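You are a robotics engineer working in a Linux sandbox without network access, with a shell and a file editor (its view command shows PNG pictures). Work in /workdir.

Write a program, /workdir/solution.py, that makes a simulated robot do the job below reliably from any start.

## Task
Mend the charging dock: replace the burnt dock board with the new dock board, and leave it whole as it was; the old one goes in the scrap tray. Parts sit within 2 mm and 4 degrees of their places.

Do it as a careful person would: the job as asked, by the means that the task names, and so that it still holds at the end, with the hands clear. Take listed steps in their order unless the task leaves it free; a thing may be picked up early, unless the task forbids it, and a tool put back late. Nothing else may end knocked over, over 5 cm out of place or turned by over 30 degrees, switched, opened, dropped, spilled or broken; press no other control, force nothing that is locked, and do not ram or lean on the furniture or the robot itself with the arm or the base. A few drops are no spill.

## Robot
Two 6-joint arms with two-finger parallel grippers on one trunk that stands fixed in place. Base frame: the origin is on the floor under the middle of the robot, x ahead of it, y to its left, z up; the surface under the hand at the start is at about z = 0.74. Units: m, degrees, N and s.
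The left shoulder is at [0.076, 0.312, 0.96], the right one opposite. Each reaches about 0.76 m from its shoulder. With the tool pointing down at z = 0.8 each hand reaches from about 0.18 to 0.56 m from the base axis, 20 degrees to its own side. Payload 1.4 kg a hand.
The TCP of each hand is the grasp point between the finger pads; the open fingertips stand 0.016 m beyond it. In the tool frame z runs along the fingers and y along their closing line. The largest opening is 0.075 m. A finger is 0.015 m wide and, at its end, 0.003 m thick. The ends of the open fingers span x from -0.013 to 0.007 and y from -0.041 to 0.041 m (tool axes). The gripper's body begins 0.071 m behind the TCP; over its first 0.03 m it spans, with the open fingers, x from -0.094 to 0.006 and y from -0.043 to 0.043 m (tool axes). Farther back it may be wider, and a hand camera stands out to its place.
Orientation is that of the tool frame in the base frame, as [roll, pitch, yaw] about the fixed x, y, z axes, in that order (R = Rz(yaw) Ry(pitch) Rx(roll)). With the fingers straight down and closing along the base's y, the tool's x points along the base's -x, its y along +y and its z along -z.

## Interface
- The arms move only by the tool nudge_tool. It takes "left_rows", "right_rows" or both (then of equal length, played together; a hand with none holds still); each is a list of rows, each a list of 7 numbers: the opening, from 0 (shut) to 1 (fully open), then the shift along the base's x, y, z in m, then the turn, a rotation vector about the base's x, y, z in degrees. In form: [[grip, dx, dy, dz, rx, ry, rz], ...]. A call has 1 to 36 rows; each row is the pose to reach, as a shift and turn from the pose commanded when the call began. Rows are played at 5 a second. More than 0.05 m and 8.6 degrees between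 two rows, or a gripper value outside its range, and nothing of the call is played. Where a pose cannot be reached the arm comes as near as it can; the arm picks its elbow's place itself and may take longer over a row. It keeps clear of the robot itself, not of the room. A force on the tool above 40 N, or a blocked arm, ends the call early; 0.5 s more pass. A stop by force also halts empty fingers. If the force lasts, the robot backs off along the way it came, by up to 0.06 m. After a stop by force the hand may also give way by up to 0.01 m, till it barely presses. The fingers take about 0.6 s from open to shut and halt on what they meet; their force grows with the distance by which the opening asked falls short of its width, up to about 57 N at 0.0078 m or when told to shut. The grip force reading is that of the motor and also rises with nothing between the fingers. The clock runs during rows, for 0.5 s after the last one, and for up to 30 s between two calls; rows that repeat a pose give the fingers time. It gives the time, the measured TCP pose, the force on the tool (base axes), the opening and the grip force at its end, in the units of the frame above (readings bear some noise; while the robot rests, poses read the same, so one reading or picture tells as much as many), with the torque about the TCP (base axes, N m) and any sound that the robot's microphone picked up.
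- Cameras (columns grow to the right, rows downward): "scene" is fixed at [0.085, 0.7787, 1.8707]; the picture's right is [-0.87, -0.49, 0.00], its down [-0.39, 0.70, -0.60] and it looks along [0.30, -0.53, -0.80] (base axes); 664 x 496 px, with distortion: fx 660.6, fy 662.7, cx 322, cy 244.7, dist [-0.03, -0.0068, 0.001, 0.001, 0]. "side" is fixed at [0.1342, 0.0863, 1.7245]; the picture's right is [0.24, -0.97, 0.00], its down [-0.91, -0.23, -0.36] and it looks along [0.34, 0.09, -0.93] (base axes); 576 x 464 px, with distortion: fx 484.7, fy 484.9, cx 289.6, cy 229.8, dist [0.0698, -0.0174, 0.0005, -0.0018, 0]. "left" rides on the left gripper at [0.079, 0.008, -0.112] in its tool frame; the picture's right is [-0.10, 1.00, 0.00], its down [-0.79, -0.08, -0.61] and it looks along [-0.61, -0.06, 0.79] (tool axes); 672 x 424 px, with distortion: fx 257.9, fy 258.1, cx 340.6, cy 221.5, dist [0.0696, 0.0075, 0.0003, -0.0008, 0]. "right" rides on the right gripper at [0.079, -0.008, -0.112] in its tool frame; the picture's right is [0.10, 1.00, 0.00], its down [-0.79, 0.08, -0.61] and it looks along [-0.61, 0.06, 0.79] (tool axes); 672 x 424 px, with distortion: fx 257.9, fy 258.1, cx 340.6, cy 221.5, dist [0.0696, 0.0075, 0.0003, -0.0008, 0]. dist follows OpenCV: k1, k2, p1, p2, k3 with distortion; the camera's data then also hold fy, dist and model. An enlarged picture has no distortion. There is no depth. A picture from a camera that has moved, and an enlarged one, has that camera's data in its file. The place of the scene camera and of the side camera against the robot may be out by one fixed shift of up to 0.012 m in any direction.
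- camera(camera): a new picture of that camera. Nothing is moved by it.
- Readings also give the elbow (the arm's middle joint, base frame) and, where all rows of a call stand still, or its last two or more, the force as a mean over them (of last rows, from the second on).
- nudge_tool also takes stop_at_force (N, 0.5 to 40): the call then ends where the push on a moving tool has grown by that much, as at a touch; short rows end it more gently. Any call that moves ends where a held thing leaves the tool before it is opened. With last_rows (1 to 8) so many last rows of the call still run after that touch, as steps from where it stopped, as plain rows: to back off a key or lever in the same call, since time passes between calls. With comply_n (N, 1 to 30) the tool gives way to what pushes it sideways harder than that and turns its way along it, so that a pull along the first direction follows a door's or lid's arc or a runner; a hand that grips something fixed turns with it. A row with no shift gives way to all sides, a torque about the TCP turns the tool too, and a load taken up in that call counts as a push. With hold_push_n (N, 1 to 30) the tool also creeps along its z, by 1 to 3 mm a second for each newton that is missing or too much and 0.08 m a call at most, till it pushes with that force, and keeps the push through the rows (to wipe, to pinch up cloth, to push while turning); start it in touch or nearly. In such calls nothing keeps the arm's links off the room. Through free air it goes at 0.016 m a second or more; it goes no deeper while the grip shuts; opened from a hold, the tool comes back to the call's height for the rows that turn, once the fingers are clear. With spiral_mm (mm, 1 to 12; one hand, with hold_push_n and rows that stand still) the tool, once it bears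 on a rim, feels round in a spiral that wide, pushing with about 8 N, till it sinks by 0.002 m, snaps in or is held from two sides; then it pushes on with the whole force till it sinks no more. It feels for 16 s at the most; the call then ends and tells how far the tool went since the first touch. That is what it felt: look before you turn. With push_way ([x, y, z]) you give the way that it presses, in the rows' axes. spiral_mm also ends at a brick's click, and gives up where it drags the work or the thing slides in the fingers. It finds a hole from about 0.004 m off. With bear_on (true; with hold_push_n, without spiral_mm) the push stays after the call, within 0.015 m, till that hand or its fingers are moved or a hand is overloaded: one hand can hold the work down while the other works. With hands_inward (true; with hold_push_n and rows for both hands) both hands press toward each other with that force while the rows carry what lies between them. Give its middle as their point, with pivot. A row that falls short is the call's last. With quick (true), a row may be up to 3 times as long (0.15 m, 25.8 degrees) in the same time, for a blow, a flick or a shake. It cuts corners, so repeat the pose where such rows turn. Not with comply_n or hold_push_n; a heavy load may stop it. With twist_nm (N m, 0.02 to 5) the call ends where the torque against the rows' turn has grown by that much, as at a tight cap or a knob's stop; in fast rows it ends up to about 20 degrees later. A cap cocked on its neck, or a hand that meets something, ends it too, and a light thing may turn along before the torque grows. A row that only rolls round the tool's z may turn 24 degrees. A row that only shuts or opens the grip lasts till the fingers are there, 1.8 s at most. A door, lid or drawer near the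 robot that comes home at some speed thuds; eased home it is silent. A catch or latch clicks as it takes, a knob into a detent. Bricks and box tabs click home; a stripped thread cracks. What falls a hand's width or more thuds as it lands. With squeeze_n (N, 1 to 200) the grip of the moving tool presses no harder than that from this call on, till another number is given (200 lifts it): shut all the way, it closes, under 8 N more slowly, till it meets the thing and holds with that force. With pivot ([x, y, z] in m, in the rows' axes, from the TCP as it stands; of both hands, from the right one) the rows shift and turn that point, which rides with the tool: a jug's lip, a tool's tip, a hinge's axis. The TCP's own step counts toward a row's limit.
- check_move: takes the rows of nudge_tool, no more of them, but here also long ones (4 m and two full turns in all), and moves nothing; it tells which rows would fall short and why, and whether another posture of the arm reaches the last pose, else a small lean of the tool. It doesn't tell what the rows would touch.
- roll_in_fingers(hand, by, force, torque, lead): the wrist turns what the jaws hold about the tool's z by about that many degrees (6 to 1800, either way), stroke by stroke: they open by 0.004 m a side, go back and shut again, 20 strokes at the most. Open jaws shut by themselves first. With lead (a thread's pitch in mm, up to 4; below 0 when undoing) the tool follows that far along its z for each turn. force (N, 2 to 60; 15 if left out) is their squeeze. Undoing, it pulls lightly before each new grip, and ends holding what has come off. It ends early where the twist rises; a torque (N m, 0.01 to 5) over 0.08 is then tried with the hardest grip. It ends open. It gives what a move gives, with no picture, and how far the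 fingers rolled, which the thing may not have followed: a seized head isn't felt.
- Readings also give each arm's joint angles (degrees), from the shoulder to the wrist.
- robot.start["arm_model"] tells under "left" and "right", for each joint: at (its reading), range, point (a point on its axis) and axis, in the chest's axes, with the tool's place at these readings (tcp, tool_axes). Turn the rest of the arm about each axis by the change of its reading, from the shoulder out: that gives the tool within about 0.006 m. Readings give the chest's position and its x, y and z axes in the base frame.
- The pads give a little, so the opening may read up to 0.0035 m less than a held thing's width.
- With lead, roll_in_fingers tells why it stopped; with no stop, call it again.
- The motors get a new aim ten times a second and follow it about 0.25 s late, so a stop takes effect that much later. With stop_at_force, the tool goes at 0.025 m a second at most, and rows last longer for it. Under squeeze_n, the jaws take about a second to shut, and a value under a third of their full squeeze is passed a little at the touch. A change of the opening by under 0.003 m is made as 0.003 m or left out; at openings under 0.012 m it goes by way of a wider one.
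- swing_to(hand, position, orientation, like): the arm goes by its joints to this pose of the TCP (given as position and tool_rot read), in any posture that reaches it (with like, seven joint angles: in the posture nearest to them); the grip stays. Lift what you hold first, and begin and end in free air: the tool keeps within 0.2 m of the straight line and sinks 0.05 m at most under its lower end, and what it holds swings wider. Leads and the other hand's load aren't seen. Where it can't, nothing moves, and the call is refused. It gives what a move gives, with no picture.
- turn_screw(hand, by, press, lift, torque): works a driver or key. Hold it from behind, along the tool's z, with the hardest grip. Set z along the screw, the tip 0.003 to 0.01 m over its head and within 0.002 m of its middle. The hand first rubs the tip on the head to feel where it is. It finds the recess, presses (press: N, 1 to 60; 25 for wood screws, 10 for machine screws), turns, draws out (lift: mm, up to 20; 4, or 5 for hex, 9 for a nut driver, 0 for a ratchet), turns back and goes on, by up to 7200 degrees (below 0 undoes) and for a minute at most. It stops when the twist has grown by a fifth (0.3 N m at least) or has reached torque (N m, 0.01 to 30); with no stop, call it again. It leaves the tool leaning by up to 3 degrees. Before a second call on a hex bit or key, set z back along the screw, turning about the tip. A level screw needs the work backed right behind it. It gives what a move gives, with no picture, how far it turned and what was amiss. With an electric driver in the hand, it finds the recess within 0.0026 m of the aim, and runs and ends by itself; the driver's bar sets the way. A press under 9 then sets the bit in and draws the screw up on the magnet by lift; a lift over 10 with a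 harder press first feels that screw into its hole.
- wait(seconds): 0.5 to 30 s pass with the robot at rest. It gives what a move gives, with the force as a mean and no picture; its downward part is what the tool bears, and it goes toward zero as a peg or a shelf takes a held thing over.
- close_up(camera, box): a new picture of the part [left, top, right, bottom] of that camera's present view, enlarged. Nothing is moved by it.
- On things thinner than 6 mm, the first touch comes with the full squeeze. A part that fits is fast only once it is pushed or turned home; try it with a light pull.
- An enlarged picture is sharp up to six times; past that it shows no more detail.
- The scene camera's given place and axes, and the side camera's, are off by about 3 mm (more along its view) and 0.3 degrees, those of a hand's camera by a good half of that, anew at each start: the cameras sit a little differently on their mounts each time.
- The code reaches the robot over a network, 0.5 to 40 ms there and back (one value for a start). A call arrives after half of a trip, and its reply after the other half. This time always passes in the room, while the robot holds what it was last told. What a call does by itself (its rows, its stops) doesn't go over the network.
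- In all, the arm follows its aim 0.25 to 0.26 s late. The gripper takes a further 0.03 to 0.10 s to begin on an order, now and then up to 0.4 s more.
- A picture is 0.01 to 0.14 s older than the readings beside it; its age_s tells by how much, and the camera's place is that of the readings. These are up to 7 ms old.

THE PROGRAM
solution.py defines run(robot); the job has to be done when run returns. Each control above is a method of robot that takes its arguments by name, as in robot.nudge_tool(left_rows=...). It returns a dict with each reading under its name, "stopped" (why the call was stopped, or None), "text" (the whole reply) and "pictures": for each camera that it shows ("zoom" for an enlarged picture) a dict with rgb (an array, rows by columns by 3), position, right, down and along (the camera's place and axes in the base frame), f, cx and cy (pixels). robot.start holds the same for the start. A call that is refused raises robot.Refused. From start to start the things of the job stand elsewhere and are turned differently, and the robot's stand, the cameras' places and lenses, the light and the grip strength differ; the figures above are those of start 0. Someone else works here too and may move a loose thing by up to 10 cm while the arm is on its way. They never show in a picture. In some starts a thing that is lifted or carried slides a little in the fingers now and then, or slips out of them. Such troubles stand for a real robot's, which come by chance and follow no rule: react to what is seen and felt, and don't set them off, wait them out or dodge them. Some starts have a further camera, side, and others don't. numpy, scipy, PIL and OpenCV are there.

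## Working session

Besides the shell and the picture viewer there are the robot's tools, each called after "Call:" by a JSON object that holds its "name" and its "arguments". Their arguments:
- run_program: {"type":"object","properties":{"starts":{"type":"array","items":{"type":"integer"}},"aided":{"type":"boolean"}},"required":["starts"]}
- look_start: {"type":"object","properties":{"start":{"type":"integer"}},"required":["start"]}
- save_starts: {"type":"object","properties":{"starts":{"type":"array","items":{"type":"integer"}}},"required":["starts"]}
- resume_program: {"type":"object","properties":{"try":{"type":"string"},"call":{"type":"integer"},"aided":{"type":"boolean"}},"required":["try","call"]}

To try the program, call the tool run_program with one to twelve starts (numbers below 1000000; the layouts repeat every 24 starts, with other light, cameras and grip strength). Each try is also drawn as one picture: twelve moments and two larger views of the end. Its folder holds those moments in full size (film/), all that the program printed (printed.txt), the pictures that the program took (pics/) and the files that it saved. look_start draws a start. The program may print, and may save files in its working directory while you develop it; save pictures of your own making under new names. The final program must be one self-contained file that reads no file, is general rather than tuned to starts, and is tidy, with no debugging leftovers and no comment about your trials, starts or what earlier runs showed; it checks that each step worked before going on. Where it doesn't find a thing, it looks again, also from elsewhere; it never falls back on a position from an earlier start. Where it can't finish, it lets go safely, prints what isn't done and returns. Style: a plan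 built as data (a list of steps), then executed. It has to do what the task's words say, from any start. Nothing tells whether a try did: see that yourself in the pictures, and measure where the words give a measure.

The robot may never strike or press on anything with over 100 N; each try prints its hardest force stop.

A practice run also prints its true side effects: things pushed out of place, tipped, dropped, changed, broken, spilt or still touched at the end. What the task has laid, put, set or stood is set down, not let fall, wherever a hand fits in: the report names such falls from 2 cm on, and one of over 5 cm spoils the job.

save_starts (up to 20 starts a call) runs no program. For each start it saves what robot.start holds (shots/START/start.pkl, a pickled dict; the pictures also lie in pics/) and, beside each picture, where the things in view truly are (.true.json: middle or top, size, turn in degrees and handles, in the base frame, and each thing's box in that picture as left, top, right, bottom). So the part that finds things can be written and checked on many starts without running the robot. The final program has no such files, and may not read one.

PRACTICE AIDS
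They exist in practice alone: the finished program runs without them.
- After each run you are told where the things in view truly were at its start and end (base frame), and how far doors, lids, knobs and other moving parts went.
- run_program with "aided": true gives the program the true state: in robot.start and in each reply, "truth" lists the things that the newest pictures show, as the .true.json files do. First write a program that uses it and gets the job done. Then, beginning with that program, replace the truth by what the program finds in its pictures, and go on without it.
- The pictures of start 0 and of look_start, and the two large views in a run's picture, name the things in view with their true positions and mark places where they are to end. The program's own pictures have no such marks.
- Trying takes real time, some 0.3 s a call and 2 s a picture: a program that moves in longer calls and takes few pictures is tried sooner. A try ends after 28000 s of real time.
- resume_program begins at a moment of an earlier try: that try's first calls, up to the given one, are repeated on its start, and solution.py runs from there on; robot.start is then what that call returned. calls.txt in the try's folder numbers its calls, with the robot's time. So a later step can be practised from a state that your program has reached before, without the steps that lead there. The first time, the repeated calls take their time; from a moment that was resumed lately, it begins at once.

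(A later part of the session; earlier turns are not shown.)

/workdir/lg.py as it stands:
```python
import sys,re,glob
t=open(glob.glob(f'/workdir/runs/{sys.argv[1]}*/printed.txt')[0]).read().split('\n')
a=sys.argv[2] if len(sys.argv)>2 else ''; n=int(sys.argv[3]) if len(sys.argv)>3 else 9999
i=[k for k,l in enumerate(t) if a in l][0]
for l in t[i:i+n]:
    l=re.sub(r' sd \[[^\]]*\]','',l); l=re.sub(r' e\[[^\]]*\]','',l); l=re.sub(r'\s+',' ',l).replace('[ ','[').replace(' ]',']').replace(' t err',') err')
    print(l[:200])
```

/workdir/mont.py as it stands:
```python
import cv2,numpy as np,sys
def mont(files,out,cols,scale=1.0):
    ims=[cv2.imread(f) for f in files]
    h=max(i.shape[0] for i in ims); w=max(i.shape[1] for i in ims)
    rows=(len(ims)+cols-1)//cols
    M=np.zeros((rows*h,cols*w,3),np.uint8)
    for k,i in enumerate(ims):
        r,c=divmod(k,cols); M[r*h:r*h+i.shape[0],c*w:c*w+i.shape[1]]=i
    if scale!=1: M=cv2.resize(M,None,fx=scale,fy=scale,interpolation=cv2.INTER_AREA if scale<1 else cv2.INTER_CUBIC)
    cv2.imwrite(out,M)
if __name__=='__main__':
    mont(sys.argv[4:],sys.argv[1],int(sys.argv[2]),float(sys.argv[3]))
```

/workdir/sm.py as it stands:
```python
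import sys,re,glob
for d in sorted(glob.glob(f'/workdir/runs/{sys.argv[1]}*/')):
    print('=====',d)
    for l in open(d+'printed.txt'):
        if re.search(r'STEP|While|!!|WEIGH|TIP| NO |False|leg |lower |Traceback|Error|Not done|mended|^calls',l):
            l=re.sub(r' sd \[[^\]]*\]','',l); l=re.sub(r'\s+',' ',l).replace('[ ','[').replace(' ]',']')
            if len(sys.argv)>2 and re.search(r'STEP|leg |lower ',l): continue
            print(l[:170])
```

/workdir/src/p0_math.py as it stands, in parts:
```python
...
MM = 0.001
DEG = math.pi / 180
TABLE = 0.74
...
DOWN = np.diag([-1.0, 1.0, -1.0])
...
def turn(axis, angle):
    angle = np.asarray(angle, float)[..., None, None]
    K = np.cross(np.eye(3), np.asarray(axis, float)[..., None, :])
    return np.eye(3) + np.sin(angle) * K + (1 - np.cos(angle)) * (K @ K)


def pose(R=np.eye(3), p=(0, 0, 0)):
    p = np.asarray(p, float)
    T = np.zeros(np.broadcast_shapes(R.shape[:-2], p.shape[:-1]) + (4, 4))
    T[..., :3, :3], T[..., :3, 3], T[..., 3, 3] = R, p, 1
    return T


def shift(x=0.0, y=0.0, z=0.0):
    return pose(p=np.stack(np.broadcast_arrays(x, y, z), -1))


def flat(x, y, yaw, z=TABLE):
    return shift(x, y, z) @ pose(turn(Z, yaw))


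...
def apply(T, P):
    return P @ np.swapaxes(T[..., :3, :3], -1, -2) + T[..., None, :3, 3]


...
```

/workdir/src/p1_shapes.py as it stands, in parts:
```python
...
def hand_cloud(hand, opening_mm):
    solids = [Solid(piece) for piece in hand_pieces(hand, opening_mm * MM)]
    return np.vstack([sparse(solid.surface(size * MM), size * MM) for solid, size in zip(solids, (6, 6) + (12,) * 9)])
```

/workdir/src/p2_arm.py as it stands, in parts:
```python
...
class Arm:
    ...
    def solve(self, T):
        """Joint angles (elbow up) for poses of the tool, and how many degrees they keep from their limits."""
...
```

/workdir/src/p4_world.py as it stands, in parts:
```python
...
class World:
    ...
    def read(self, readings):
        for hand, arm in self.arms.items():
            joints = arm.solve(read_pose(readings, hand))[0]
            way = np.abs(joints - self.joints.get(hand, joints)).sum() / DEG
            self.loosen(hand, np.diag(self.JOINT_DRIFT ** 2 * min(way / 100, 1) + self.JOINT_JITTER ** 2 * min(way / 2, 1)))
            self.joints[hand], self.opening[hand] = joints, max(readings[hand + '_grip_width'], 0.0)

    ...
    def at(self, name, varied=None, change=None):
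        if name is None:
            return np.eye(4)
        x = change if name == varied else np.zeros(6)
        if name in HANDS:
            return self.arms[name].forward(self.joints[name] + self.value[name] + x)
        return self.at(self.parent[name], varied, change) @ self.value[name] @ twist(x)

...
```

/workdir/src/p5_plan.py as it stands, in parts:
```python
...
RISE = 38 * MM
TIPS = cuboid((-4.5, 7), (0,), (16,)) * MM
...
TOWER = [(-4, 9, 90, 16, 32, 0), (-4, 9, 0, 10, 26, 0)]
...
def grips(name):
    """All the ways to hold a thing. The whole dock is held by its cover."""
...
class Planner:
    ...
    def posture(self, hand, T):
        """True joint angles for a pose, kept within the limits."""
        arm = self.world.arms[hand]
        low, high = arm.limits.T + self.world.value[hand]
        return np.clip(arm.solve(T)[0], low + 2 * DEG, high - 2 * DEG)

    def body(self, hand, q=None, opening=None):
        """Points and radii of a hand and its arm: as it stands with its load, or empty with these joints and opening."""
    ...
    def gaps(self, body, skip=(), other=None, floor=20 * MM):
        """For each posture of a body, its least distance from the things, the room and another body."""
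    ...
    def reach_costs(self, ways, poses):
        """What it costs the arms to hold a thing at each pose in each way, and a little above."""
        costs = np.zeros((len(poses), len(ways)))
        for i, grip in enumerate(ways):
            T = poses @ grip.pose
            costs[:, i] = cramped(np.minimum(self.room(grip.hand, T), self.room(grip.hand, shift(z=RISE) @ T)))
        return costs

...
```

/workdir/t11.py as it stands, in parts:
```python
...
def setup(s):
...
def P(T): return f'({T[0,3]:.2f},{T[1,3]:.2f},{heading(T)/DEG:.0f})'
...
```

```bash
cd /workdir && cat > t17.py <<'E'
exec(open('t11.py').read().split("if __name__")[0])
for s in (3,7,6,18):
  w=setup(s); pl=Planner(w); B=w.at('new board'); print(P(B))
  for (y,height,way,width,opening,cost) in TOWER:
    for flip in (0,180):
      out=[]
      for tilt in (24,32,39,45,52,58,64,70):
        R=turn(Z,(way+flip)*DEG)@DOWN@turn(Y,-tilt*DEG)
        p=(np.array([0,y,0])-R@(1,0,10))*MM; p[2]=height*MM-(TIPS@R[2]).min()
        T=B@pose(R,p); arm=w.arms['left']; q,r=arm.solve(T); r2=arm.solve(shift(z=RISE)@T)[1]
        g=pl.gaps(pl.body('left',pl.posture('left',T),opening*MM),['new board'])
        low=(apply(T,hand_cloud('left',30))[:,2].min()-TABLE)*1000
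        out.append(f'{tilt}:{r:.0f}/{r2:.0f} g{g*1000:.0f} l{low:.0f}')
      print(way+flip,' '.join(out))
print(np.degrees(w.arms['left'].limits))
E
python3 t17.py; python3 lg.py 022_start27 "new board" 12 | cut -c1-190
```

```text
3 leaf 0.8 (0.92,0.12,-96) None None
(0.70,0.30,-25)
90 24:-12/-12 g2 l15 32:-12/-12 g4 l15 39:-12/-12 g-0 l15 45:-12/-12 g1 l15 52:-12/-12 g4 l15 58:-12/-12 g6 l1 64:-12/-12 g6 l-15 70:-12/-12 g-9 l-30
270 24:-12/-12 g11 l15 32:-12/-13 g12 l15 39:-14/-17 g13 l15 45:-18/-21 g9 l15 52:-24/-27 g2 l15 58:-30/-32 g-6 l1 64:-36/-39 g-15 l-15 70:-42/-45 g-25 l-30
0 24:-12/-12 g-0 l15 32:-12/-12 g-0 l15 39:11/6 g10 l15 45:28/26 g10 l15 52:41/40 g10 l15 58:49/49 g9 l1 64:54/55 g5 l-15 70:52/57 g-10 l-30
180 24:-40/-40 g11 l15 32:-42/-42 g7 l15 39:-44/-44 g-3 l15 45:-46/-46 g-13 l15 52:-49/-49 g-26 l15 58:-51/-51 g-37 l1 64:-53/-53 g-50 l-15 70:-55/-55 g-62 l-30
7 leaf 0.85 (0.86,0.16,-90) None None
(0.69,0.33,83)
90 24:-53/-53 g10 l13 32:-54/-54 g6 l13 39:-55/-55 g-5 l13 45:-56/-56 g-15 l13 52:-57/-57 g-27 l13 58:-58/-58 g-39 l-1 64:-58/-58 g-52 l-17 70:-59/-59 g-64 l-32
270 24:-12/-12 g4 l13 32:-12/-12 g7 l13 39:19/16 g7 l13 45:34/33 g7 l13 52:46/46 g7 l13 58:54/54 g8 l-1 64:56/61 g3 l-17 70:46/50 g-12 l-32
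0 24:-12/-12 g7 l13 32:-12/-12 g9 l13 39:-12/-12 g8 l13 45:-12/-12 g7 l13 52:-12/-12 g6 l13 58:-12/-12 g-1 l-1 64:-12/-12 g-1 l-17 70:-12/-12 g-8 l-32
180 24:-12/-12 g23 l13 32:-12/-12 g19 l13 39:-12/-12 g16 l13 45:-12/-12 g13 l13 52:-12/-16 g13 l13 58:-17/-20 g14 l-1 64:-23/-26 g-0 l-17 70:-31/-34 g-18 l-32
6 leaf 0.91 (0.78,0.04,-81) None None
(0.63,0.35,30)
90 24:-12/-12 g-2 l9 32:-12/-13 g-2 l9 39:-14/-18 g-3 l9 45:-19/-22 g-4 l9 52:-25/-28 g-4 l9 58:-30/-33 g-13 l-5 64:-36/-39 g-23 l-21 70:-42/-45 g-36 l-36
270 24:-12/-12 g13 l9 32:-12/-12 g24 l9 39:4/-5 g27 l9 45:13/10 g26 l9 52:21/19 g25 l9 58:25/24 g15 l-5 64:27/27 g-1 l-21 70:21/21 g-16 l-36
0 24:12/6 g29 l9 32:35/32 g29 l9 39:48/46 g29 l9 45:56/55 g28 l9 52:64/64 g16 l9 58:61/61 g13 l-5 64:53/58 g-1 l-21 70:41/46 g-16 l-36
180 24:-39/-39 g-2 l9 32:-42/-42 g-3 l9 39:-44/-44 g-6 l9 45:-46/-46 g-16 l9 52:-48/-48 g-30 l9 58:-50/-50 g-42 l-5 64:-53/-53 g-55 l-21 70:-55/-55 g-69 l-36
18 leaf 0.9 (0.83,0.10,-78) None None
(0.63,0.27,105)
90 24:-46/-46 g-2 l9 32:-48/-48 g-2 l9 39:-49/-49 g-7 l9 45:-51/-51 g-18 l9 52:-52/-52 g-31 l9 58:-54/-54 g-44 l-5 64:-55/-55 g-57 l-21 70:-57/-57 g-71 l-36
270 24:16/11 g29 l9 32:38/35 g29 l9 39:51/49 g29 l9 45:60/59 g29 l9 52:65/68 g26 l9 58:60/66 g15 l-5 64:48/54 g-1 l-21 70:36/41 g-16 l-36
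0 24:-12/-12 g1 l9 32:-12/-12 g-1 l9 39:-12/-14 g-1 l9 45:-14/-18 g-2 l9 52:-20/-23 g-0 l9 58:-25/-28 g-3 l-5 64:-31/-35 g-12 l-21 70:-38/-41 g-29 l-36
180 24:-12/-12 g10 l9 32:-12/-12 g14 l9 39:-12/-12 g18 l9 45:-12/-12 g20 l9 52:-12/-12 g21 l9 58:-12/-12 g15 l-5 64:-12/-12 g-1 l-21 70:-12/-12 g-16 l-36
[[-148.  173.]
 [ -88.  118.]
 [   2.  175.]
 [ -88.   88.]
 [   2.  178.]
 [-118.  118.]]
 see#8 c8 side new board ok q0.67 s0.60 c0.90 inn [-0.3 -0.3 -1.8 -0.3 0.3 -0.7] (694,307,-1.0 y-25.2 t0.5) err [-3.9 4.5 -6.7] -0.2 tt0 
 find new board True in ['side', 'scene']
 travel c9 left (250,329,229.7 y155.2 t179.7) err [0.2 -1.1 -0.3]
 fingers c10 left (0.03,) -> 30.1 0.0N
 mount left [78.9 9.4 -113.2]
 fingers c12 left (0.065,) -> 65.1 0.0N
 mount left [78.6 9.4 -112.6]
 travel c14 right (249,-328,229.5 y-154.9 t179.9) err [-0.7 1.8 -0.5]
 fingers c15 right (0.03,) -> 29.5 0.0N
 mount right [78.9 -7.9 -112.8]
 fingers c17 right (0.065,) -> 64.5 0.2N
 mount right [78.7 -7.9 -112.5]
```

```bash
cd /workdir && cat > t18.py <<'E'
exec(open('t11.py').read().split("if __name__")[0])
w=setup(3); pl=Planner(w)
ways=grips('new board')
ys=np.arange(-0.35,0.52,0.05)
print('     '+' '.join(f'{y:5.2f}' for y in ys))
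for x in np.arange(0.2,0.78,0.03):
  row=[]
  for y in ys:
    c=pl.reach_costs(ways,flat(x,y,np.arange(36)*10*DEG)).min(1)
    row.append(f'{np.isfinite(c).mean()*100:5.0f}')
  print(f'{x:.2f}',' '.join(row))
E
python3 t18.py; python3 lg.py 022_start29 "STEP seat the new" 14 | cut -c1-190; python3 sm.py 022 x | cut -c1-150 | head -120
```

```text
3 leaf 0.8 (0.92,0.12,-96) None None
     -0.35 -0.30 -0.25 -0.20 -0.15 -0.10 -0.05 -0.00  0.05  0.10  0.15  0.20  0.25  0.30  0.35  0.40  0.45  0.50
0.20   100   100   100   100   100   100   100   100   100   100   100   100   100   100   100   100   100   100
0.23   100   100   100   100   100   100   100   100   100   100   100   100   100   100   100   100   100   100
0.26   100   100   100   100   100   100   100   100   100   100   100   100   100   100   100   100   100   100
0.29   100   100   100   100   100   100   100   100   100   100   100   100   100   100   100   100   100   100
0.32   100   100   100   100   100   100   100   100   100   100   100   100   100   100   100   100   100   100
0.35   100   100   100   100   100   100   100   100   100   100   100   100   100   100   100   100   100   100
0.38   100   100   100   100   100   100   100   100   100   100   100   100   100   100   100   100   100   100
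0.41   100   100   100   100   100   100   100   100   100   100   100   100   100   100   100   100   100   100
0.44   100   100   100   100   100   100   100   100   100   100   100   100   100   100   100   100   100   100
0.47   100   100   100   100   100   100   100   100   100   100   100   100   100   100   100   100   100   100
0.50   100   100   100   100   100   100   100   100   100   100   100   100   100   100   100   100   100   100
0.53   100   100   100   100   100   100   100   100   100   100   100   100   100   100   100   100   100   100
0.56   100   100   100   100   100   100   100   100   100   100   100   100   100   100   100   100   100   100
0.59   100   100   100   100   100   100   100   100   100   100   100   100   100   100   100   100   100   100
0.62   100   100   100   100   100   100   100   100   100   100   100   100   100   100   100   100   100   100
0.65   100   100   100   100   100   100    83    89    83   100   100   100   100   100   100   100   100   100
0.68   100   100   100   100    89    72    33     0    33    72    89   100   100   100   100   100    89    72
0.71    67    78    67    61    36     0     0     0     0     0    36    61    67    78    67    61    36     0
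0.74     0     0     0     0     0     0     0     0     0     0     0     0     0     0     0     0     0     0
0.77     0     0     0     0     0     0     0     0     0     0     0     0     0     0     0     0     0     0
STEP seat the new board c182 t373
 leg new board left tilt 8 w10 goal 0 (439,193,4.4 y-60.7 t0.0) t375
 travel c185 right (251,-328,231.1 y-155.0 t179.5) err [0.9 2.4 1.1]
 fingers c186 left (0.026000000000000002,) -> 26.0 0.0N
 travel c187 left (509,418,67.7 y83.7 t166.0) err [-0.6 -2.7 1.9]
 see#74 c188 left new board NO q0.20 s0.83 c0.43 inn [-27.7 17.5 6.8 3.3 3.4 1.9] (526,415,-16.3 y-94.8 t9.1) err [-20.9 -79. -16.2] -2.8 tt0 
While trying to seat the new board: the new board is not seen where it should be
 travel c190 left (251,332,230.6 y154.5 t179.5) err [1.1 2.4 0.6]
 see#77 c193 side new board ok q0.51 s1.00 c0.90 inn [-0.2 -0.6 -3.5 -0.5 -1.9 -0.6] (543,488,-2.4 y-91.9 t2.0) err [-1.7 -6.5 -2.1] 0.1 tt0 
 find new board True in ['side', 'scene']
 leg new board left tilt 0 w10 goal 0 (439,193,4.4 y-60.7 t0.0) t393
 fingers c194 left (0.026000000000000002,) -> 26.0 0.1N
 travel c195 left (538,489,80.3 y88.5 t177.6) err [-1.6 -0.6 -0.3]
 see#78 c196 left new board ok q0.63 s1.00 c0.78 inn [-5.5 9.4 2.4 -1.1 3.4 -0.1] (548,488,-2.5 y-91.6 t2.0) err [3.8 -7.4 -2.2] 0.4 tt0 
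===== /workdir/runs/022_start25/
TIP -0.6429480231967882 0.7119853140494444 -2.7421398077958763 
 !! 93 nudge_tool None ['heard: pop'] 
 see#111 c319 right base NO q0.40 s0.08 c0.40 inn [0.4 -1.2 -0.1 -0.1 -0.1 0.1] (412,12,0.0 y-109.2 t0.0) err [3.1 6.3 0.2] 0.8 tt0 
 !! 341 nudge_tool None ['heard: snap'] 
The dock is mended, and the burnt board lies in the scrap tray. 
calls 376 pics 128 time 601 cpu 82 
===== /workdir/runs/022_start27/
TIP -0.6046955603273138 0.7475640853569984 -2.263734419418982 
 !! 90 nudge_tool None ['heard: pop'] 
While trying to seat the new board: no hand can get at the new board 
While trying to seat the new board: no hand can get at the new board 
While trying to seat the new board: no hand can get at the new board 
While trying to seat the new board: no hand can get at the new board 
While trying to seat the new board: no hand can get at the new board 
While trying to seat the new board: no hand can get at the new board 
Not done: seat the new board; seat the weight; seat the cover; press the cover home; put the dock back where it stood; take the hands clear. 
calls 206 pics 83 time 366 cpu 56 
===== /workdir/runs/022_start29/
TIP 0.3368594505112083 1.3798737472684435 -2.9708717373665428 
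 !! 86 nudge_tool None ['heard: pop'] 
 see#74 c188 left new board NO q0.20 s0.83 c0.43 inn [-27.7 17.5 6.8 3.3 3.4 1.9] (526,415,-16.3 y-94.8 t9.1) err [-20.9 -79. -16.2] -2.8 tt0 
While trying to seat the new board: the new board is not seen where it should be 
 see#118 c306 left base NO q0.30 s0.19 c0.42 inn [-0.9 1.6 0.3 0.3 0.2 0.3] (438,195,0.0 y-61.5 t0.0) err [8.1 -4.7 0.2] -1.5 tt0 
 see#119 c311 left base NO q0.34 s0.12 c0.40 inn [2.3 1.1 1.1 0.3 -0.2 0.1] (438,195,0.0 y-61.5 t0.0) err [8.1 -4.7 0.2] -1.5 tt0 
 see#120 c314 left base NO q0.38 s0.08 c0.39 inn [1.7 1.1 0.1 0.2 -0.3 0.4] (438,195,0.0 y-61.5 t0.0) err [8.1 -4.7 0.2] -1.5 tt0 
 !! 337 nudge_tool None ['heard: snap'] 
The dock is mended, and the burnt board lies in the scrap tray. 
calls 371 pics 137 time 624 cpu 99 
===== /workdir/runs/022_start31/
TIP 0.5603101913852484 1.1716990522989899 -3.4964514638716957 
 !! 93 nudge_tool None ['heard: pop'] 
 !! 221 nudge_tool stopped in row 4 (left hand): the held thing left the tool; the commanded pose is now the measured one [] 
While trying to seat the new board: a move was stopped (stopped in row 4 (left hand): the held thing left the tool; the commanded pose is now the meas
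 see#96 c267 left base NO q0.41 s0.85 c0.75 inn [-0.5 0.4 0.1 0.3 0.2 0.1] (443,210,-0.0 y-51.5 t0.0) err [9.5 -5.8 0.1] -1.5 tt0 
While trying to seat the new board: the base is not seen where it should be 
 see#119 c329 left base NO q0.39 s0.67 c0.62 inn [2.5 -0.1 -0.2 1.3 0.4 -0.4] (440,211,-0.0 y-50.8 t0.0) err [7.3 -4.8 0.1] -0.8 tt0 
While trying to seat the cover: the base is not seen where it should be 
 see#122 c333 scene base NO q0.09 s0.37 c0.42 inn [-7.3 1.4 -0.3 0.2 0.1 -12.4] (298,-111,-0.1 y-17.4 t0.0) err [-134.9 -326.9 0.1] 32.6 tt0 
 see#123 c334 side base NO q0.34 s0.36 c0.54 inn [-6.1 4.6 0.1 -0.2 -0.2 -7.1] (436,248,-0.0 y-133.6 t0.0) err [3.4 32. 0.1] -83.6 tt0 
 see#126 c340 left base NO q0.33 s0.31 c0.41 inn [0. -1. -1.3 -0.2 -0. -0.2] (440,211,0.0 y-50.4 t0.1) err [6.7 -5.3 0.2] -0.4 tt0 
While trying to seat the cover: the base is not seen where it should be 
 see#129 c344 scene base NO q0.10 s0.38 c0.43 inn [7. -4.1 0.2 -0. -0. 21.7] (286,-144,-0.0 y-118.5 t0.0) err [-146.8 -360. 0.1] -68.5 tt0 
 find base False in ['side', 'scene'] 
 see#140 c378 left base NO q0.35 s0.30 c0.41 inn [-0. -0.5 -1.2 -0.2 -0.1 -0.] (440,211,0.0 y-50.4 t0.1) err [6.8 -5.3 0.2] -0.4 tt0 
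 see#141 c380 left base NO q0.34 s0.27 c0.40 inn [-1.2 -0.9 -0. -0.3 0.3 0.1] (440,211,0.0 y-50.4 t0.1) err [6.8 -5.3 0.2] -0.4 tt0 
 see#142 c385 left base NO q0.30 s0.19 c0.40 inn [-0.6 -0.4 -0. -0.3 0. 0.2] (440,211,0.0 y-50.4 t0.1) err [6.8 -5.3 0.2] -0.4 tt0 
 see#143 c389 left base NO q0.28 s0.24 c0.40 inn [-1.5 0.1 -1.6 0.3 0.1 -0.1] (440,211,0.0 y-50.4 t0.1) err [6.8 -5.3 0.2] -0.4 tt0 
 see#144 c392 left base NO q0.34 s0.19 c0.39 inn [-1. -0.2 -1.2 -0.5 -0.3 0.1] (440,211,0.0 y-50.4 t0.1) err [6.8 -5.3 0.2] -0.4 tt0 
 see#146 c398 left base NO q0.28 s0.39 c0.41 inn [0.4 -1.3 -1.4 -0.2 -0.1 -0.2] (440,211,0.0 y-50.4 t0.1) err [6.9 -5.2 0.2] -0.4 tt0 
While trying to seat the cover: the base is not seen where it should be 
 see#149 c402 scene base NO q0.11 s0.37 c0.40 inn [-6.3 0.9 0.1 0.1 0. 1.2] (273,-174,0.0 y25.9 t0.1) err [-160. -390.2 0.2] 75.9 tt0 
 find base False in ['side', 'scene'] 
 see#160 c434 left base NO q0.35 s0.27 c0.39 inn [-1. 0.9 -0.9 -0.1 0.1 0.4] (440,211,0.0 y-50.4 t0.1) err [7. -5. 0.2] -0.4 tt0 
 see#161 c436 left base NO q0.34 s0.27 c0.40 inn [-0.4 -0.1 -1.2 -0.3 -0.1 -0.] (440,211,0.0 y-50.4 t0.1) err [7. -5. 0.2] -0.4 tt0 
 see#162 c441 left base NO q0.28 s0.19 c0.40 inn [-1.4 0.9 0.3 -0.2 -0.2 0.5] (440,211,0.0 y-50.4 t0.1) err [7. -5. 0.2] -0.4 tt0 
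 see#163 c446 left base NO q0.30 s0.18 c0.39 inn [-1.2 0.5 -0.4 -0.6 -0.2 -0.] (440,211,0.0 y-50.4 t0.1) err [7. -5. 0.2] -0.4 tt0 
 see#164 c451 left base NO q0.34 s0.26 c0.41 inn [-0.5 0.2 -2.3 -0.1 0.1 -0.] (440,211,0.0 y-50.4 t0.1) err [7. -5. 0.2] -0.4 tt0 
 see#165 c454 left base NO q0.28 s0.08 c0.39 inn [1.5 0.1 -1.4 0.3 -0.1 0.2] (440,211,0.0 y-50.4 t0.1) err [8. -4. 0.2] -0.4 tt0 
 !! 477 nudge_tool None ['heard: snap'] 
The dock is mended, and the burnt board lies in the scrap tray. 
calls 511 pics 182 time 795 cpu 117 
===== /workdir/runs/022_start33/
TIP -0.7988742523719744 1.9297814966737978 -3.590575183989517 
 !! 89 nudge_tool None ['right hand out of reach, approached as far as the arm can: row 1 (row 1: the arm would meet the other arm; short by 0.006 m a
 !! 90 nudge_tool stopped in row 1 (left hand): the arm was blocked (hand on something outside); the commanded pose is now the measured one [] 
While trying to pull the cover off: a move was stopped (stopped in row 1 (left hand): the arm was blocked (hand on something outside); the commanded p
While trying to pull the cover off: the left hand has no free way 
TIP 0.4058791182562787 1.1598954141032944 -3.4726284673291947 
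 !! 137 nudge_tool None ['right hand out of reach, approached as far as the arm can: row 1 (row 1: the arm would meet the other arm; short by 0.004 m 
 !! 138 nudge_tool None ['right hand out of reach, approached as far as the arm can: row 1 (row 1: the arm would meet the other arm; short by 0.003 m 
 !! 140 nudge_tool None ['heard: pop'] 
 see#125 c368 right base NO q0.39 s0.19 c0.42 inn [0.7 -0.1 0.5 0.6 -0.1 -0.1] (347,-104,-0.0 y-91.7 t0.0) err [-7. -4.5 0.1] -1.7 tt0 
 !! 395 nudge_tool None ['heard: snap'] 
The dock is mended, and the burnt board lies in the scrap tray. 
calls 431 pics 143 time 710 cpu 96 
===== /workdir/runs/022_start36/
While trying to pull the cover off: the right hand has met something 
TIP -0.3437184489615422 1.4189430715243687 -3.19280914918043 
 !! 130 nudge_tool None ['heard: pop'] 
 !! 145 nudge_tool stopped in row 15 (left hand): the held thing left the tool; the commanded pose is now the measured one [] 
While trying to set the cover aside: a move was stopped (stopped in row 15 (left hand): the held thing left the tool; the commanded pose is now the me
 !! 326 nudge_tool stopped in row 3 (left hand): the held thing left the tool; the commanded pose is now the measured one [] 
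While trying to seat the weight: a move was stopped (stopped in row 3 (left hand): the held thing left the tool; the commanded pose is now the measure
 see#116 c338 left weight NO q0.12 s1.00 c0.07 inn [0.2 -0.3 -0.4 0. 0. -0.2] (363,350,-0.8 y-60.0 t1.1) err [53.4 -85.4 -0.8] -1.0 tt0 
While trying to seat the weight: the weight is not seen where it should be 
 see#119 c343 side weight NO q0.31 s0.91 c0.50 inn [1.4 1.4 -2.3 0.1 -0.5 -0.1] (504,303,0.0 y-101.3 t0.1) err [194.4 -132.3 0.] -42.3 tt0 
 find weight False in ['side', 'scene'] 
 see#146 c415 left base NO q0.37 s0.18 c0.42 inn [0.4 -0.3 -0.2 -0.1 -0.3 0.1] (416,155,0.0 y-60.8 t0.0) err [-3. -6.3 0.2] -0.8 tt0 
 see#147 c418 left base NO q0.40 s0.08 c0.40 inn [-0.3 0.5 -0.4 0.2 -0.1 0.2] (416,155,0.0 y-60.8 t0.0) err [-3. -6.3 0.2] -0.8 tt0 
 !! 440 nudge_tool None ['heard: snap'] 
The dock is mended, and the burnt board lies in the scrap tray. 
calls 472 pics 164 time 741 cpu 109 
```

```bash
cd /workdir && ls runs/022_start31 | head -20; cd runs/022_start31 && python3 ../../mont.py ../../v/a.png 3 0.8 f096_base.jpg f119_base.jpg f126_base.jpg f141_base.jpg f143_base.jpg f146_base.jpg; cd ../..; grep "base" runs/022_start31/printed.txt | grep see | awk '{print $1,$3,$5,$6,$7,$8}' | tr '\n' ';'
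```

```text
calls.txt
f003_leaflet.jpg
f004_tray.jpg
f005_rest.jpg
f006_stamp.jpg
f007_base.jpg
f008_newboard.jpg
f021_base.jpg
f022_base.jpg
f023_base.jpg
f024_base.jpg
f025_base.jpg
f026_base.jpg
f027_base.jpg
f030_base.jpg
f030_cover.jpg
f031_base.jpg
f031_cover.jpg
f032_base.jpg
f032_cover.jpg
see#7 scene ok q0.75 s1.00 c0.94;see#21 left ok q0.61 s1.00 c0.86;see#22 left ok q0.64 s1.00 c0.89;see#23 left ok q0.63 s1.00 c0.88;see#24 left ok q0.61 s0.97 c0.84;see#25 left ok q0.59 s0.94 c0.63;see#26 left ok q0.59 s0.94 c0.74;see#27 left ok q0.63 s1.00 c0.85;see#30 left ok q0.62 s1.00 c0.92;see#31 left ok q0.64 s1.00 c0.91;see#32 left ok q0.63 s0.99 c0.89;see#34 right ok q0.65 s0.44 c0.49;see#35 right ok q0.70 s0.59 c0.60;see#36 right ok q0.71 s0.65 c0.58;see#37 right ok q0.68 s0.59 c0.60;see#38 right ok q0.65 s0.59 c0.60;see#39 right ok q0.64 s0.55 c0.57;see#47 left ok q0.47 s1.00 c0.92;see#48 left ok q0.50 s1.00 c0.92;see#49 left ok q0.50 s1.00 c0.87;see#56 left ok q0.49 s0.97 c0.79;see#57 left ok q0.51 s0.93 c0.75;see#58 left ok q0.52 s0.85 c0.72;see#91 left ok q0.52 s0.69 c0.65;see#92 left ok q0.54 s0.70 c0.67;see#93 left ok q0.57 s0.72 c0.65;see#94 left ok q0.57 s0.68 c0.62;see#95 left ok q0.59 s0.68 c0.64;see#96 left NO q0.41 s0.85 c0.75;While to the new board: the;see#99 side ok q0.53 s1.00 c0.89;see#105 left ok q0.44 s0.54 c0.60;see#106 left ok q0.50 s0.35 c0.49;see#107 left ok q0.49 s0.32 c0.50;see#108 left ok q0.49 s0.36 c0.49;see#109 left ok q0.49 s0.32 c0.49;see#110 left ok q0.54 s0.36 c0.50;see#111 left ok q0.44 s1.00 c0.92;see#119 left NO q0.39 s0.67 c0.62;While to the cover: the base;see#122 scene NO q0.09 s0.37 c0.42;see#123 side NO q0.34 s0.36 c0.54;see#124 scene ok q0.75 s0.22 c0.58;see#125 left ok q0.42 s0.70 c0.66;see#126 left NO q0.33 s0.31 c0.41;While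 to the cover: the base;see#129 scene NO q0.10 s0.38 c0.43;see#139 left ok q0.43 s0.65 c0.61;see#140 left NO q0.35 s0.30 c0.41;see#141 left NO q0.34 s0.27 c0.40;see#142 left NO q0.30 s0.19 c0.40;see#143 left NO q0.28 s0.24 c0.40;see#144 left NO q0.34 s0.19 c0.39;see#145 left ok q0.45 s0.66 c0.62;see#146 left NO q0.28 s0.39 c0.41;While to the cover: the base;see#149 scene NO q0.11 s0.37 c0.40;see#159 left ok q0.42 s0.65 c0.62;see#160 left NO q0.35 s0.27 c0.39;see#161 left NO q0.34 s0.27 c0.40;see#162 left NO q0.28 s0.19 c0.40;see#163 left NO q0.30 s0.18 c0.39;see#164 left NO q0.34 s0.26 c0.41;see#165 left NO q0.28 s0.08 c0.39;see#166 left ok q0.57 s1.00 c0.88;see#169 left ok q0.60 s1.00 c0.91;see#170 left ok q0.58 s1.00 c0.90;see#171 left ok q0.57 s0.98 c0.88;see#173 left ok q0.60 s1.00 c0.92;see#176 left ok q0.60 s1.00 c0.83;see#177 left ok q0.63 s1.00 c0.82;see#178 left ok q0.61 s1.00 c0.81;see#179 left ok q0.59 s0.98 c0.78;see#180 left ok q0.61 s0.95 c0.74;see#181 left ok q0.60 s0.95 c0.62;see#182 left ok q0.63 s1.00 c0.86;
```

View /workdir/v/a.png

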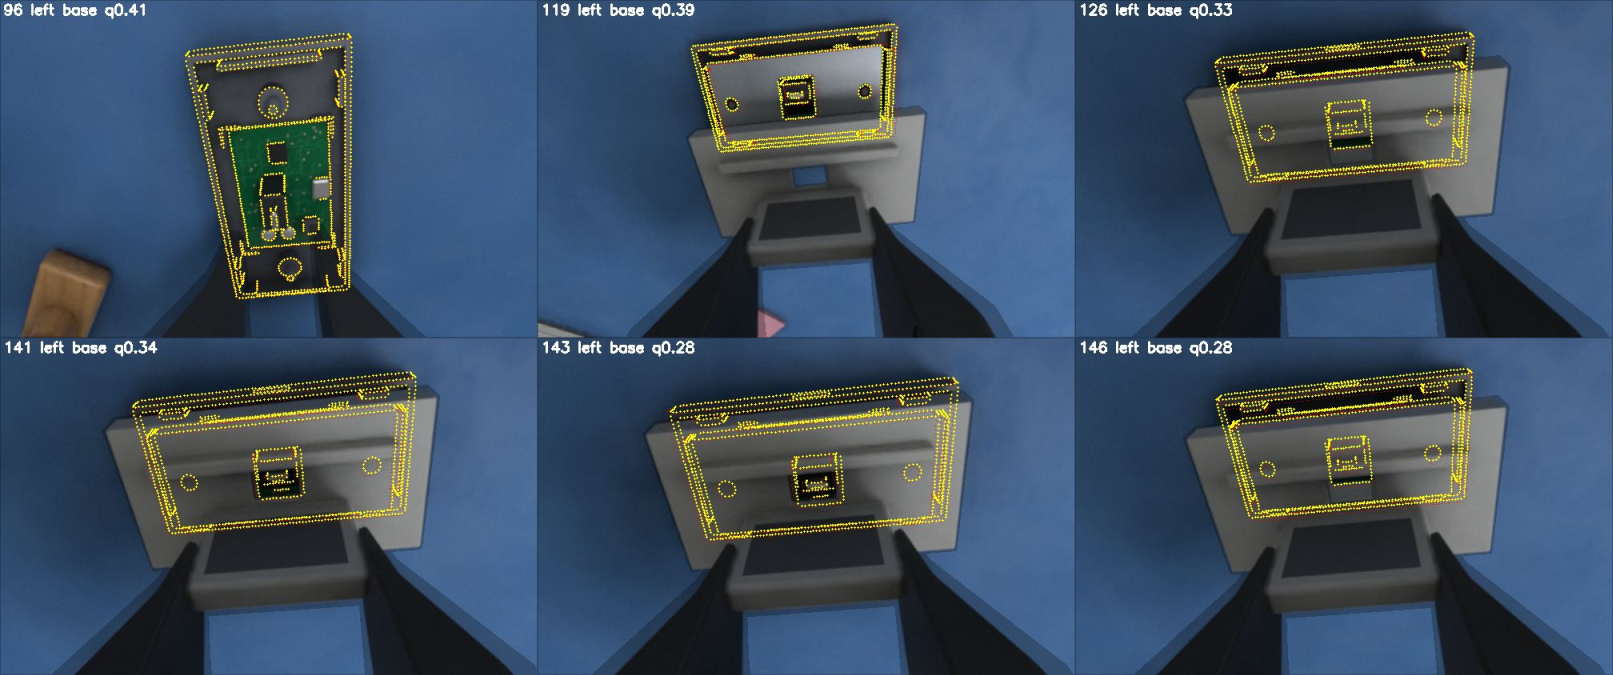

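```bash
cd /workdir && cat t16.py refit.py
```

```text
from refit import *
import time
old={}; 
for f in ['src/p0_math.py','src/p1_shapes.py','/tmp/p3_old.py']: exec(open(f).read(),old)
L=load(sys.argv[1]); rng=np.random.default_rng(1)
lo,hi,st=map(int,sys.argv[2:5]); bad=[0,0]; n=0; tt=[0,0]
for e in L[lo:hi:st]:
    if not e['good'] or e['name'] in('leaflet','rest','stamp'): continue
    rgb,p,fig=unpack(e)
    po=old['Picture'](dict(rgb=rgb,f=e['f'][0],fy=e['f'][1],cx=e['centre'][0],cy=e['centre'][1]),e['table']); po.mask=p.mask
    T=e['fit']; row=[]
    for cov in (spread(1.2,.7),spread(2.5,2),spread((6,6,2),(2,2,6))):
        g=T@twist(np.linalg.cholesky(cov)@rng.normal(size=6)*1.2)
        for k,(loc,pp) in enumerate(((old['locate'],po),(locate,p))):
            t=time.time(); f=loc(pp,fig,g,cov); tt[k]+=time.time()-t
            d=norm(apply(f.pose,fig.corners)-apply(T,fig.corners)).mean()*1000
            miss=f.quality<e['q']-.06 and d>.8; bad[k]+=miss; row.append(f"{f.quality:.2f}/{d:.1f}{'*' if miss else ' '}")
        n+=1
    if '*' in ''.join(row): print(e['pic'],e['name'],f"{e['q']:.2f}",*row)
print(n,bad,np.array(tt)/n)
import pickle,glob,sys
for f in sorted(glob.glob('/workdir/src/p[0-5]*.py')): exec(open(f).read())
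np.set_printoptions(precision=2,suppress=True,linewidth=200)
U=np.array([1e3]*3+[1/DEG]*3)
def load(run): return pickle.load(open(glob.glob(f'/workdir/runs/{run}*/fits.pkl')[0],'rb'))
def unpack(e):
    rgb=cv2.imdecode(e['png'],1); p=Picture(dict(rgb=rgb,f=e['f'][0],fy=e['f'][1],cx=e['centre'][0],cy=e['centre'][1]),e['table'])
    p.mask=np.unpackbits(e['mask'])[:p.mask.size].reshape(p.mask.shape)
    return rgb,p,Figure([(model(n),T) for n,T in e['members']],[(model(n),T) for n,T in e['screens']])
def draw(rgb,p,fig,Ts,out,k=3):
    im=cv2.resize(rgb[:,:,::-1],None,fx=k,fy=k,interpolation=cv2.INTER_CUBIC); allp=[]
    im=(255*(im/255.)**.7).astype(np.uint8)
    for T,c in zip(Ts,((0,0,255),(0,255,0),(255,255,0))):
        uv=p.project(apply(T,fig.edges(eye_of(T))[0])); allp.append(uv)
        for q in uv[p.mask[p.pixels(uv)]==0]: cv2.circle(im,tuple(int(v) for v in (q+.5)*k),1,c,-1)
    uv=np.vstack(allp)*k; a=np.maximum(uv.min(0)-40,0).astype(int); b=(uv.max(0)+40).astype(int)
    cv2.imwrite(out,im[a[1]:b[1],a[0]:b[0]])
if __name__=='__main__':
    e=[e for e in load(sys.argv[1]) if e['pic']==int(sys.argv[2]) and e['name'].startswith(sys.argv[3])][0]
    rgb,p,fig=unpack(e); fit=locate(p,fig,e['guess'],e['cov']); print(fit[3:],between(e['guess'],fit.pose)*U, 'px/mm',p.f[0]/e['guess'][2,3]/1000)
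    f2=p.match(fig.edges(eye_of(e['guess'])),e['guess'],e['guess'],np.linalg.inv(e['cov']),(.5,.35,.3,.3)); print(f2[3:],between(e['guess'],f2.pose)*U)
    draw(rgb,p,fig,[e['guess'],fit.pose],'/workdir/v/a.png',int(sys.argv[4]) if len(sys.argv)>4 else 3)
```

```bash
cd /workdir && python3 lg.py 022_start36 "STEP pull" 45 | cut -c1-170
```

```text
STEP pull the cover off c56 t106
 fingers c59 left (0.075,) -> 74.9 0.1N
 travel c60 left (430,164,119.6 y-149.9 t179.8) err [-0.4 -0.1 -0.6]
 see#30 c61 left base ok q0.70 s1.00 c0.94 inn [-2. 0.5 -0.5 -0.2 0.2 0.2] (421,159,-0.0 y-60.0 t0.0) err [5.1 1.1 0.1] -0.0 tt0 
 see#30 c61 left cover ok q0.73 s0.81 c0.94 inn [-0. 0.1 -0. -0. -0.1 0.] (421,159,10.2 y-60.0 t0.0) err [5.1 1.2 0.] -0.0 tt0 [-0. 0.1 -0. -0. -0. 0.]
 settle c62 left (431,165,101.5 y-150.1) err [0.6 0.3 1.3] 0.1 F[-0.7, -0.1, 0.5]
 see#31 c63 left base ok q0.70 s1.00 c0.94 inn [1. -0.3 -0.3 0.1 0. -0.1] (421,159,-0.0 y-60.1 t0.0) err [5.1 1.1 0.1] -0.1 tt0 
 see#31 c63 left cover ok q0.75 s0.81 c0.94 inn [0.1 -0. -0. 0.1 0.1 -0.1] (421,159,10.2 y-60.1 t0.0) err [5.1 1.1 0.] -0.1 tt0 [-0. 0.1 -0. 0. -0. -0.]
 settle c65 left (431,163,80.8 y-149.9) err [0.7 -0.9 0.6] 0.2 F[0.9, 1.1, 0.1]
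 see#32 c66 left base ok q0.71 s0.98 c0.91 inn [1.1 -1. 0.3 0.1 -0. -0.1] (421,159,-0.0 y-60.2 t0.0) err [5.1 1. 0.1] -0.2 tt0 
 see#32 c66 left cover ok q0.76 s0.79 c0.91 inn [0.1 -0. 0. 0.2 0.1 -0.] (421,159,10.2 y-60.2 t0.0) err [5.2 1.1 0.] -0.2 tt0 [-0. 0.1 -0. 0. -0. -0.]
 settle c67 left (431,165,62.0 y-150.1) err [0.9 0.6 -0.2] 0.3 F[1.9, -1.2, -0.7]
 see#33 c68 left cover ok q0.81 s0.75 c0.84 inn [-0.8 0.7 -0.1 0.1 0.1 0.1] (421,159,10.2 y-60.2 t0.0) err [5.2 1.1 0.] -0.2 tt0 [-0. 0.1 -0. 0. -0. 0.]
 fingers c69 left (0.0, 200) -> 55.2 50.3N
 fingers c70 right (0.0,) -> 0.0 34.1N
 travel c72 right (360,128,84.5 y-60.1 t135.3) err [1.9 -1.6 -0.1]
 see#34 c73 right base ok q0.47 s0.43 c0.45 inn [-30.8 3.7 4.5 0.6 5.5 0.1] (420,160,-0.0 y-61.0 t0.0) err [4.2 2.4 0.1] -1.0 tt0 
 settle c75 right (358,132,69.3 y-60.9) err [1.1 0.5 -0.3] 0.1 F[-0.3, -0.2, -0.6]
 see#35 c76 right base ok q0.44 s0.61 c0.50 inn [0.1 0.6 0.3 -0.6 -0.7 -0.8] (420,162,-0.0 y-61.5 t0.0) err [4.2 3.5 0.1] -1.5 tt0 
 settle c78 right (388,151,59.5 y-61.6) err [0.8 0.6 0.9] 0.2 F[1.1, 1.5, -0.4]
 see#36 c79 right base ok q0.51 s0.64 c0.54 inn [3.2 -3.4 -1.8 0.5 -0.7 -0.8] (420,161,-0.0 y-61.4 t0.0) err [3.9 2.9 0.1] -1.4 tt0 
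 settle c82 right (398,154,56.2 y-61.2) err [-3.3 -2.9 2.6] 1.1 F[-5.6, -4.0, 4.3]
 see#37 c83 right base ok q0.49 s0.59 c0.52 inn [1.4 0.2 0.1 0.9 -0.3 -0.1] (420,160,-0.0 y-61.3 t0.0) err [2.6 1.3 0.1] -1.3 tt0 
While trying to pull the cover off: the right hand has met something
 travel c87 right (260,-325,223.5 y-156.5 t177.4) err [9.7 5.3 -6.5]
 fingers c88 left (0.0732,) -> 73.2 0.1N
 travel c90 left (250,330,231.0 y155.0 t179.9) err [-0.1 -0.5 1.]
 fingers c93 left (0.075,) -> 73.2 0.0N
 travel c94 left (428,167,118.8 y-151.4 t179.7) err [-0.3 1.2 -1.4]
 see#40 c95 left base ok q0.64 s1.00 c0.93 inn [-0. 2. -0. -0.1 0. 0.9] (420,160,-0.0 y-61.3 t0.0) err [0.8 0.3 0.1] -1.3 tt0 
 see#40 c95 left cover ok q0.73 s0.81 c0.93 inn [0. 0.1 -0. -0.1 0.1 0.] (420,160,10.2 y-61.3 t0.1) err [1. 0.4 0.] -1.3 tt0 [-0. 0.1 -0. -0.1 0. -0.]
 settle c97 left (428,165,100.5 y-151.3) err [-1. -0.7 0.3] 0.3 F[-0.2, -0.2, -0.2]
 see#41 c98 left base ok q0.64 s1.00 c0.94 inn [-0.7 0.7 0.2 0.1 0. 0.] (420,160,-0.0 y-61.3 t0.0) err [0.9 0.3 0.1] -1.3 tt0 
 see#41 c98 left cover ok q0.74 s0.81 c0.94 inn [-0. 0. 0. -0.1 -0.1 0.] (420,160,10.2 y-61.3 t0.1) err [1.1 0.4 0.] -1.3 tt0 [-0. 0.1 -0. -0.1 0. -0.]
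 settle c100 left (429,165,80.1 y-151.2) err [-0.7 -0.8 -0.1] 0.1 F[-0.9, -0.4, -0.2]
 see#42 c101 left base ok q0.66 s0.98 c0.89 inn [-0.4 0.5 0.1 -0.1 -0.1 0.2] (420,160,-0.0 y-61.3 t0.0) err [0.9 0.3 0.1] -1.3 tt0 
 see#42 c101 left cover ok q0.75 s0.78 c0.90 inn [-0. 0. -0. -0.1 -0.1 0.1] (420,160,10.2 y-61.3 t0.1) err [1.1 0.4 0.] -1.3 tt0 [-0. 0.1 -0. -0.1 0. -0.]
 settle c103 left (429,166,61.5 y-151.4) err [-0.7 0.3 -0.7] 0.2 F[0.2, 0.7, -0.3]
 see#43 c104 left cover ok q0.81 s0.75 c0.83 inn [0. 0.3 0.1 -0. -0. 0.1] (420,160,10.2 y-61.3 t0.1) err [1.1 0.4 0.] -1.3 tt0 [-0. 0.1 -0. -0.1 0. 0.]
 fingers c105 left (0.0, 200) -> 55.2 50.0N
 fingers c106 right (0.0,) -> 0.0 33.5N
 travel c108 right (358,131,82.7 y-61.4 t135.2) err [1.7 -0.4 -2.]
 see#44 c109 right base ok q0.71 s0.56 c0.57 inn [-4.2 -2.8 18.9 3.3 0.3 1.2] (410,156,0.0 y-59.3 t0.0) err [-7.8 -5.5 0.2] 0.7 tt0 
 settle c112 right (348,125,68.8 y-59.3) err [0.3 0.3 -0.8] 0.1 F[-0.7, 0.3, 1.1]
 see#45 c113 right base ok q0.67 s0.64 c0.63 inn [-1.9 -0.9 1.4 0.3 -0.1 -0.] (409,155,0.0 y-59.7 t0.0) err [-8.6 -6.3 0.2] 0.3 tt0 
```

```bash
cd /workdir/runs/022_start36 && grep "see#34\|see#44" printed.txt | cut -c1-200; python3 ../../mont.py ../../v/a.png 3 0.8 f034_base.jpg f035_base.jpg f036_base.jpg f037_base.jpg f044_base.jpg f045_base.jpg
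```

```text
  see#34 c73 right base ok q0.47 s0.43 c0.45 inn [-30.8   3.7   4.5   0.6   5.5   0.1] sd [20.5 16.4 18.2  3.6  4.   3.3] (420,160,-0.0 y-61.0 t0.0) err [4.2 2.4 0.1] -1.0 tt0 
  see#44 c109 right base ok q0.71 s0.56 c0.57 inn [-4.2 -2.8 18.9  3.3  0.3  1.2] sd [12.5 10.6  9.7  2.5  2.7  6.2] (410,156,0.0 y-59.3 t0.0) err [-7.8 -5.5  0.2] 0.7 tt0 
```

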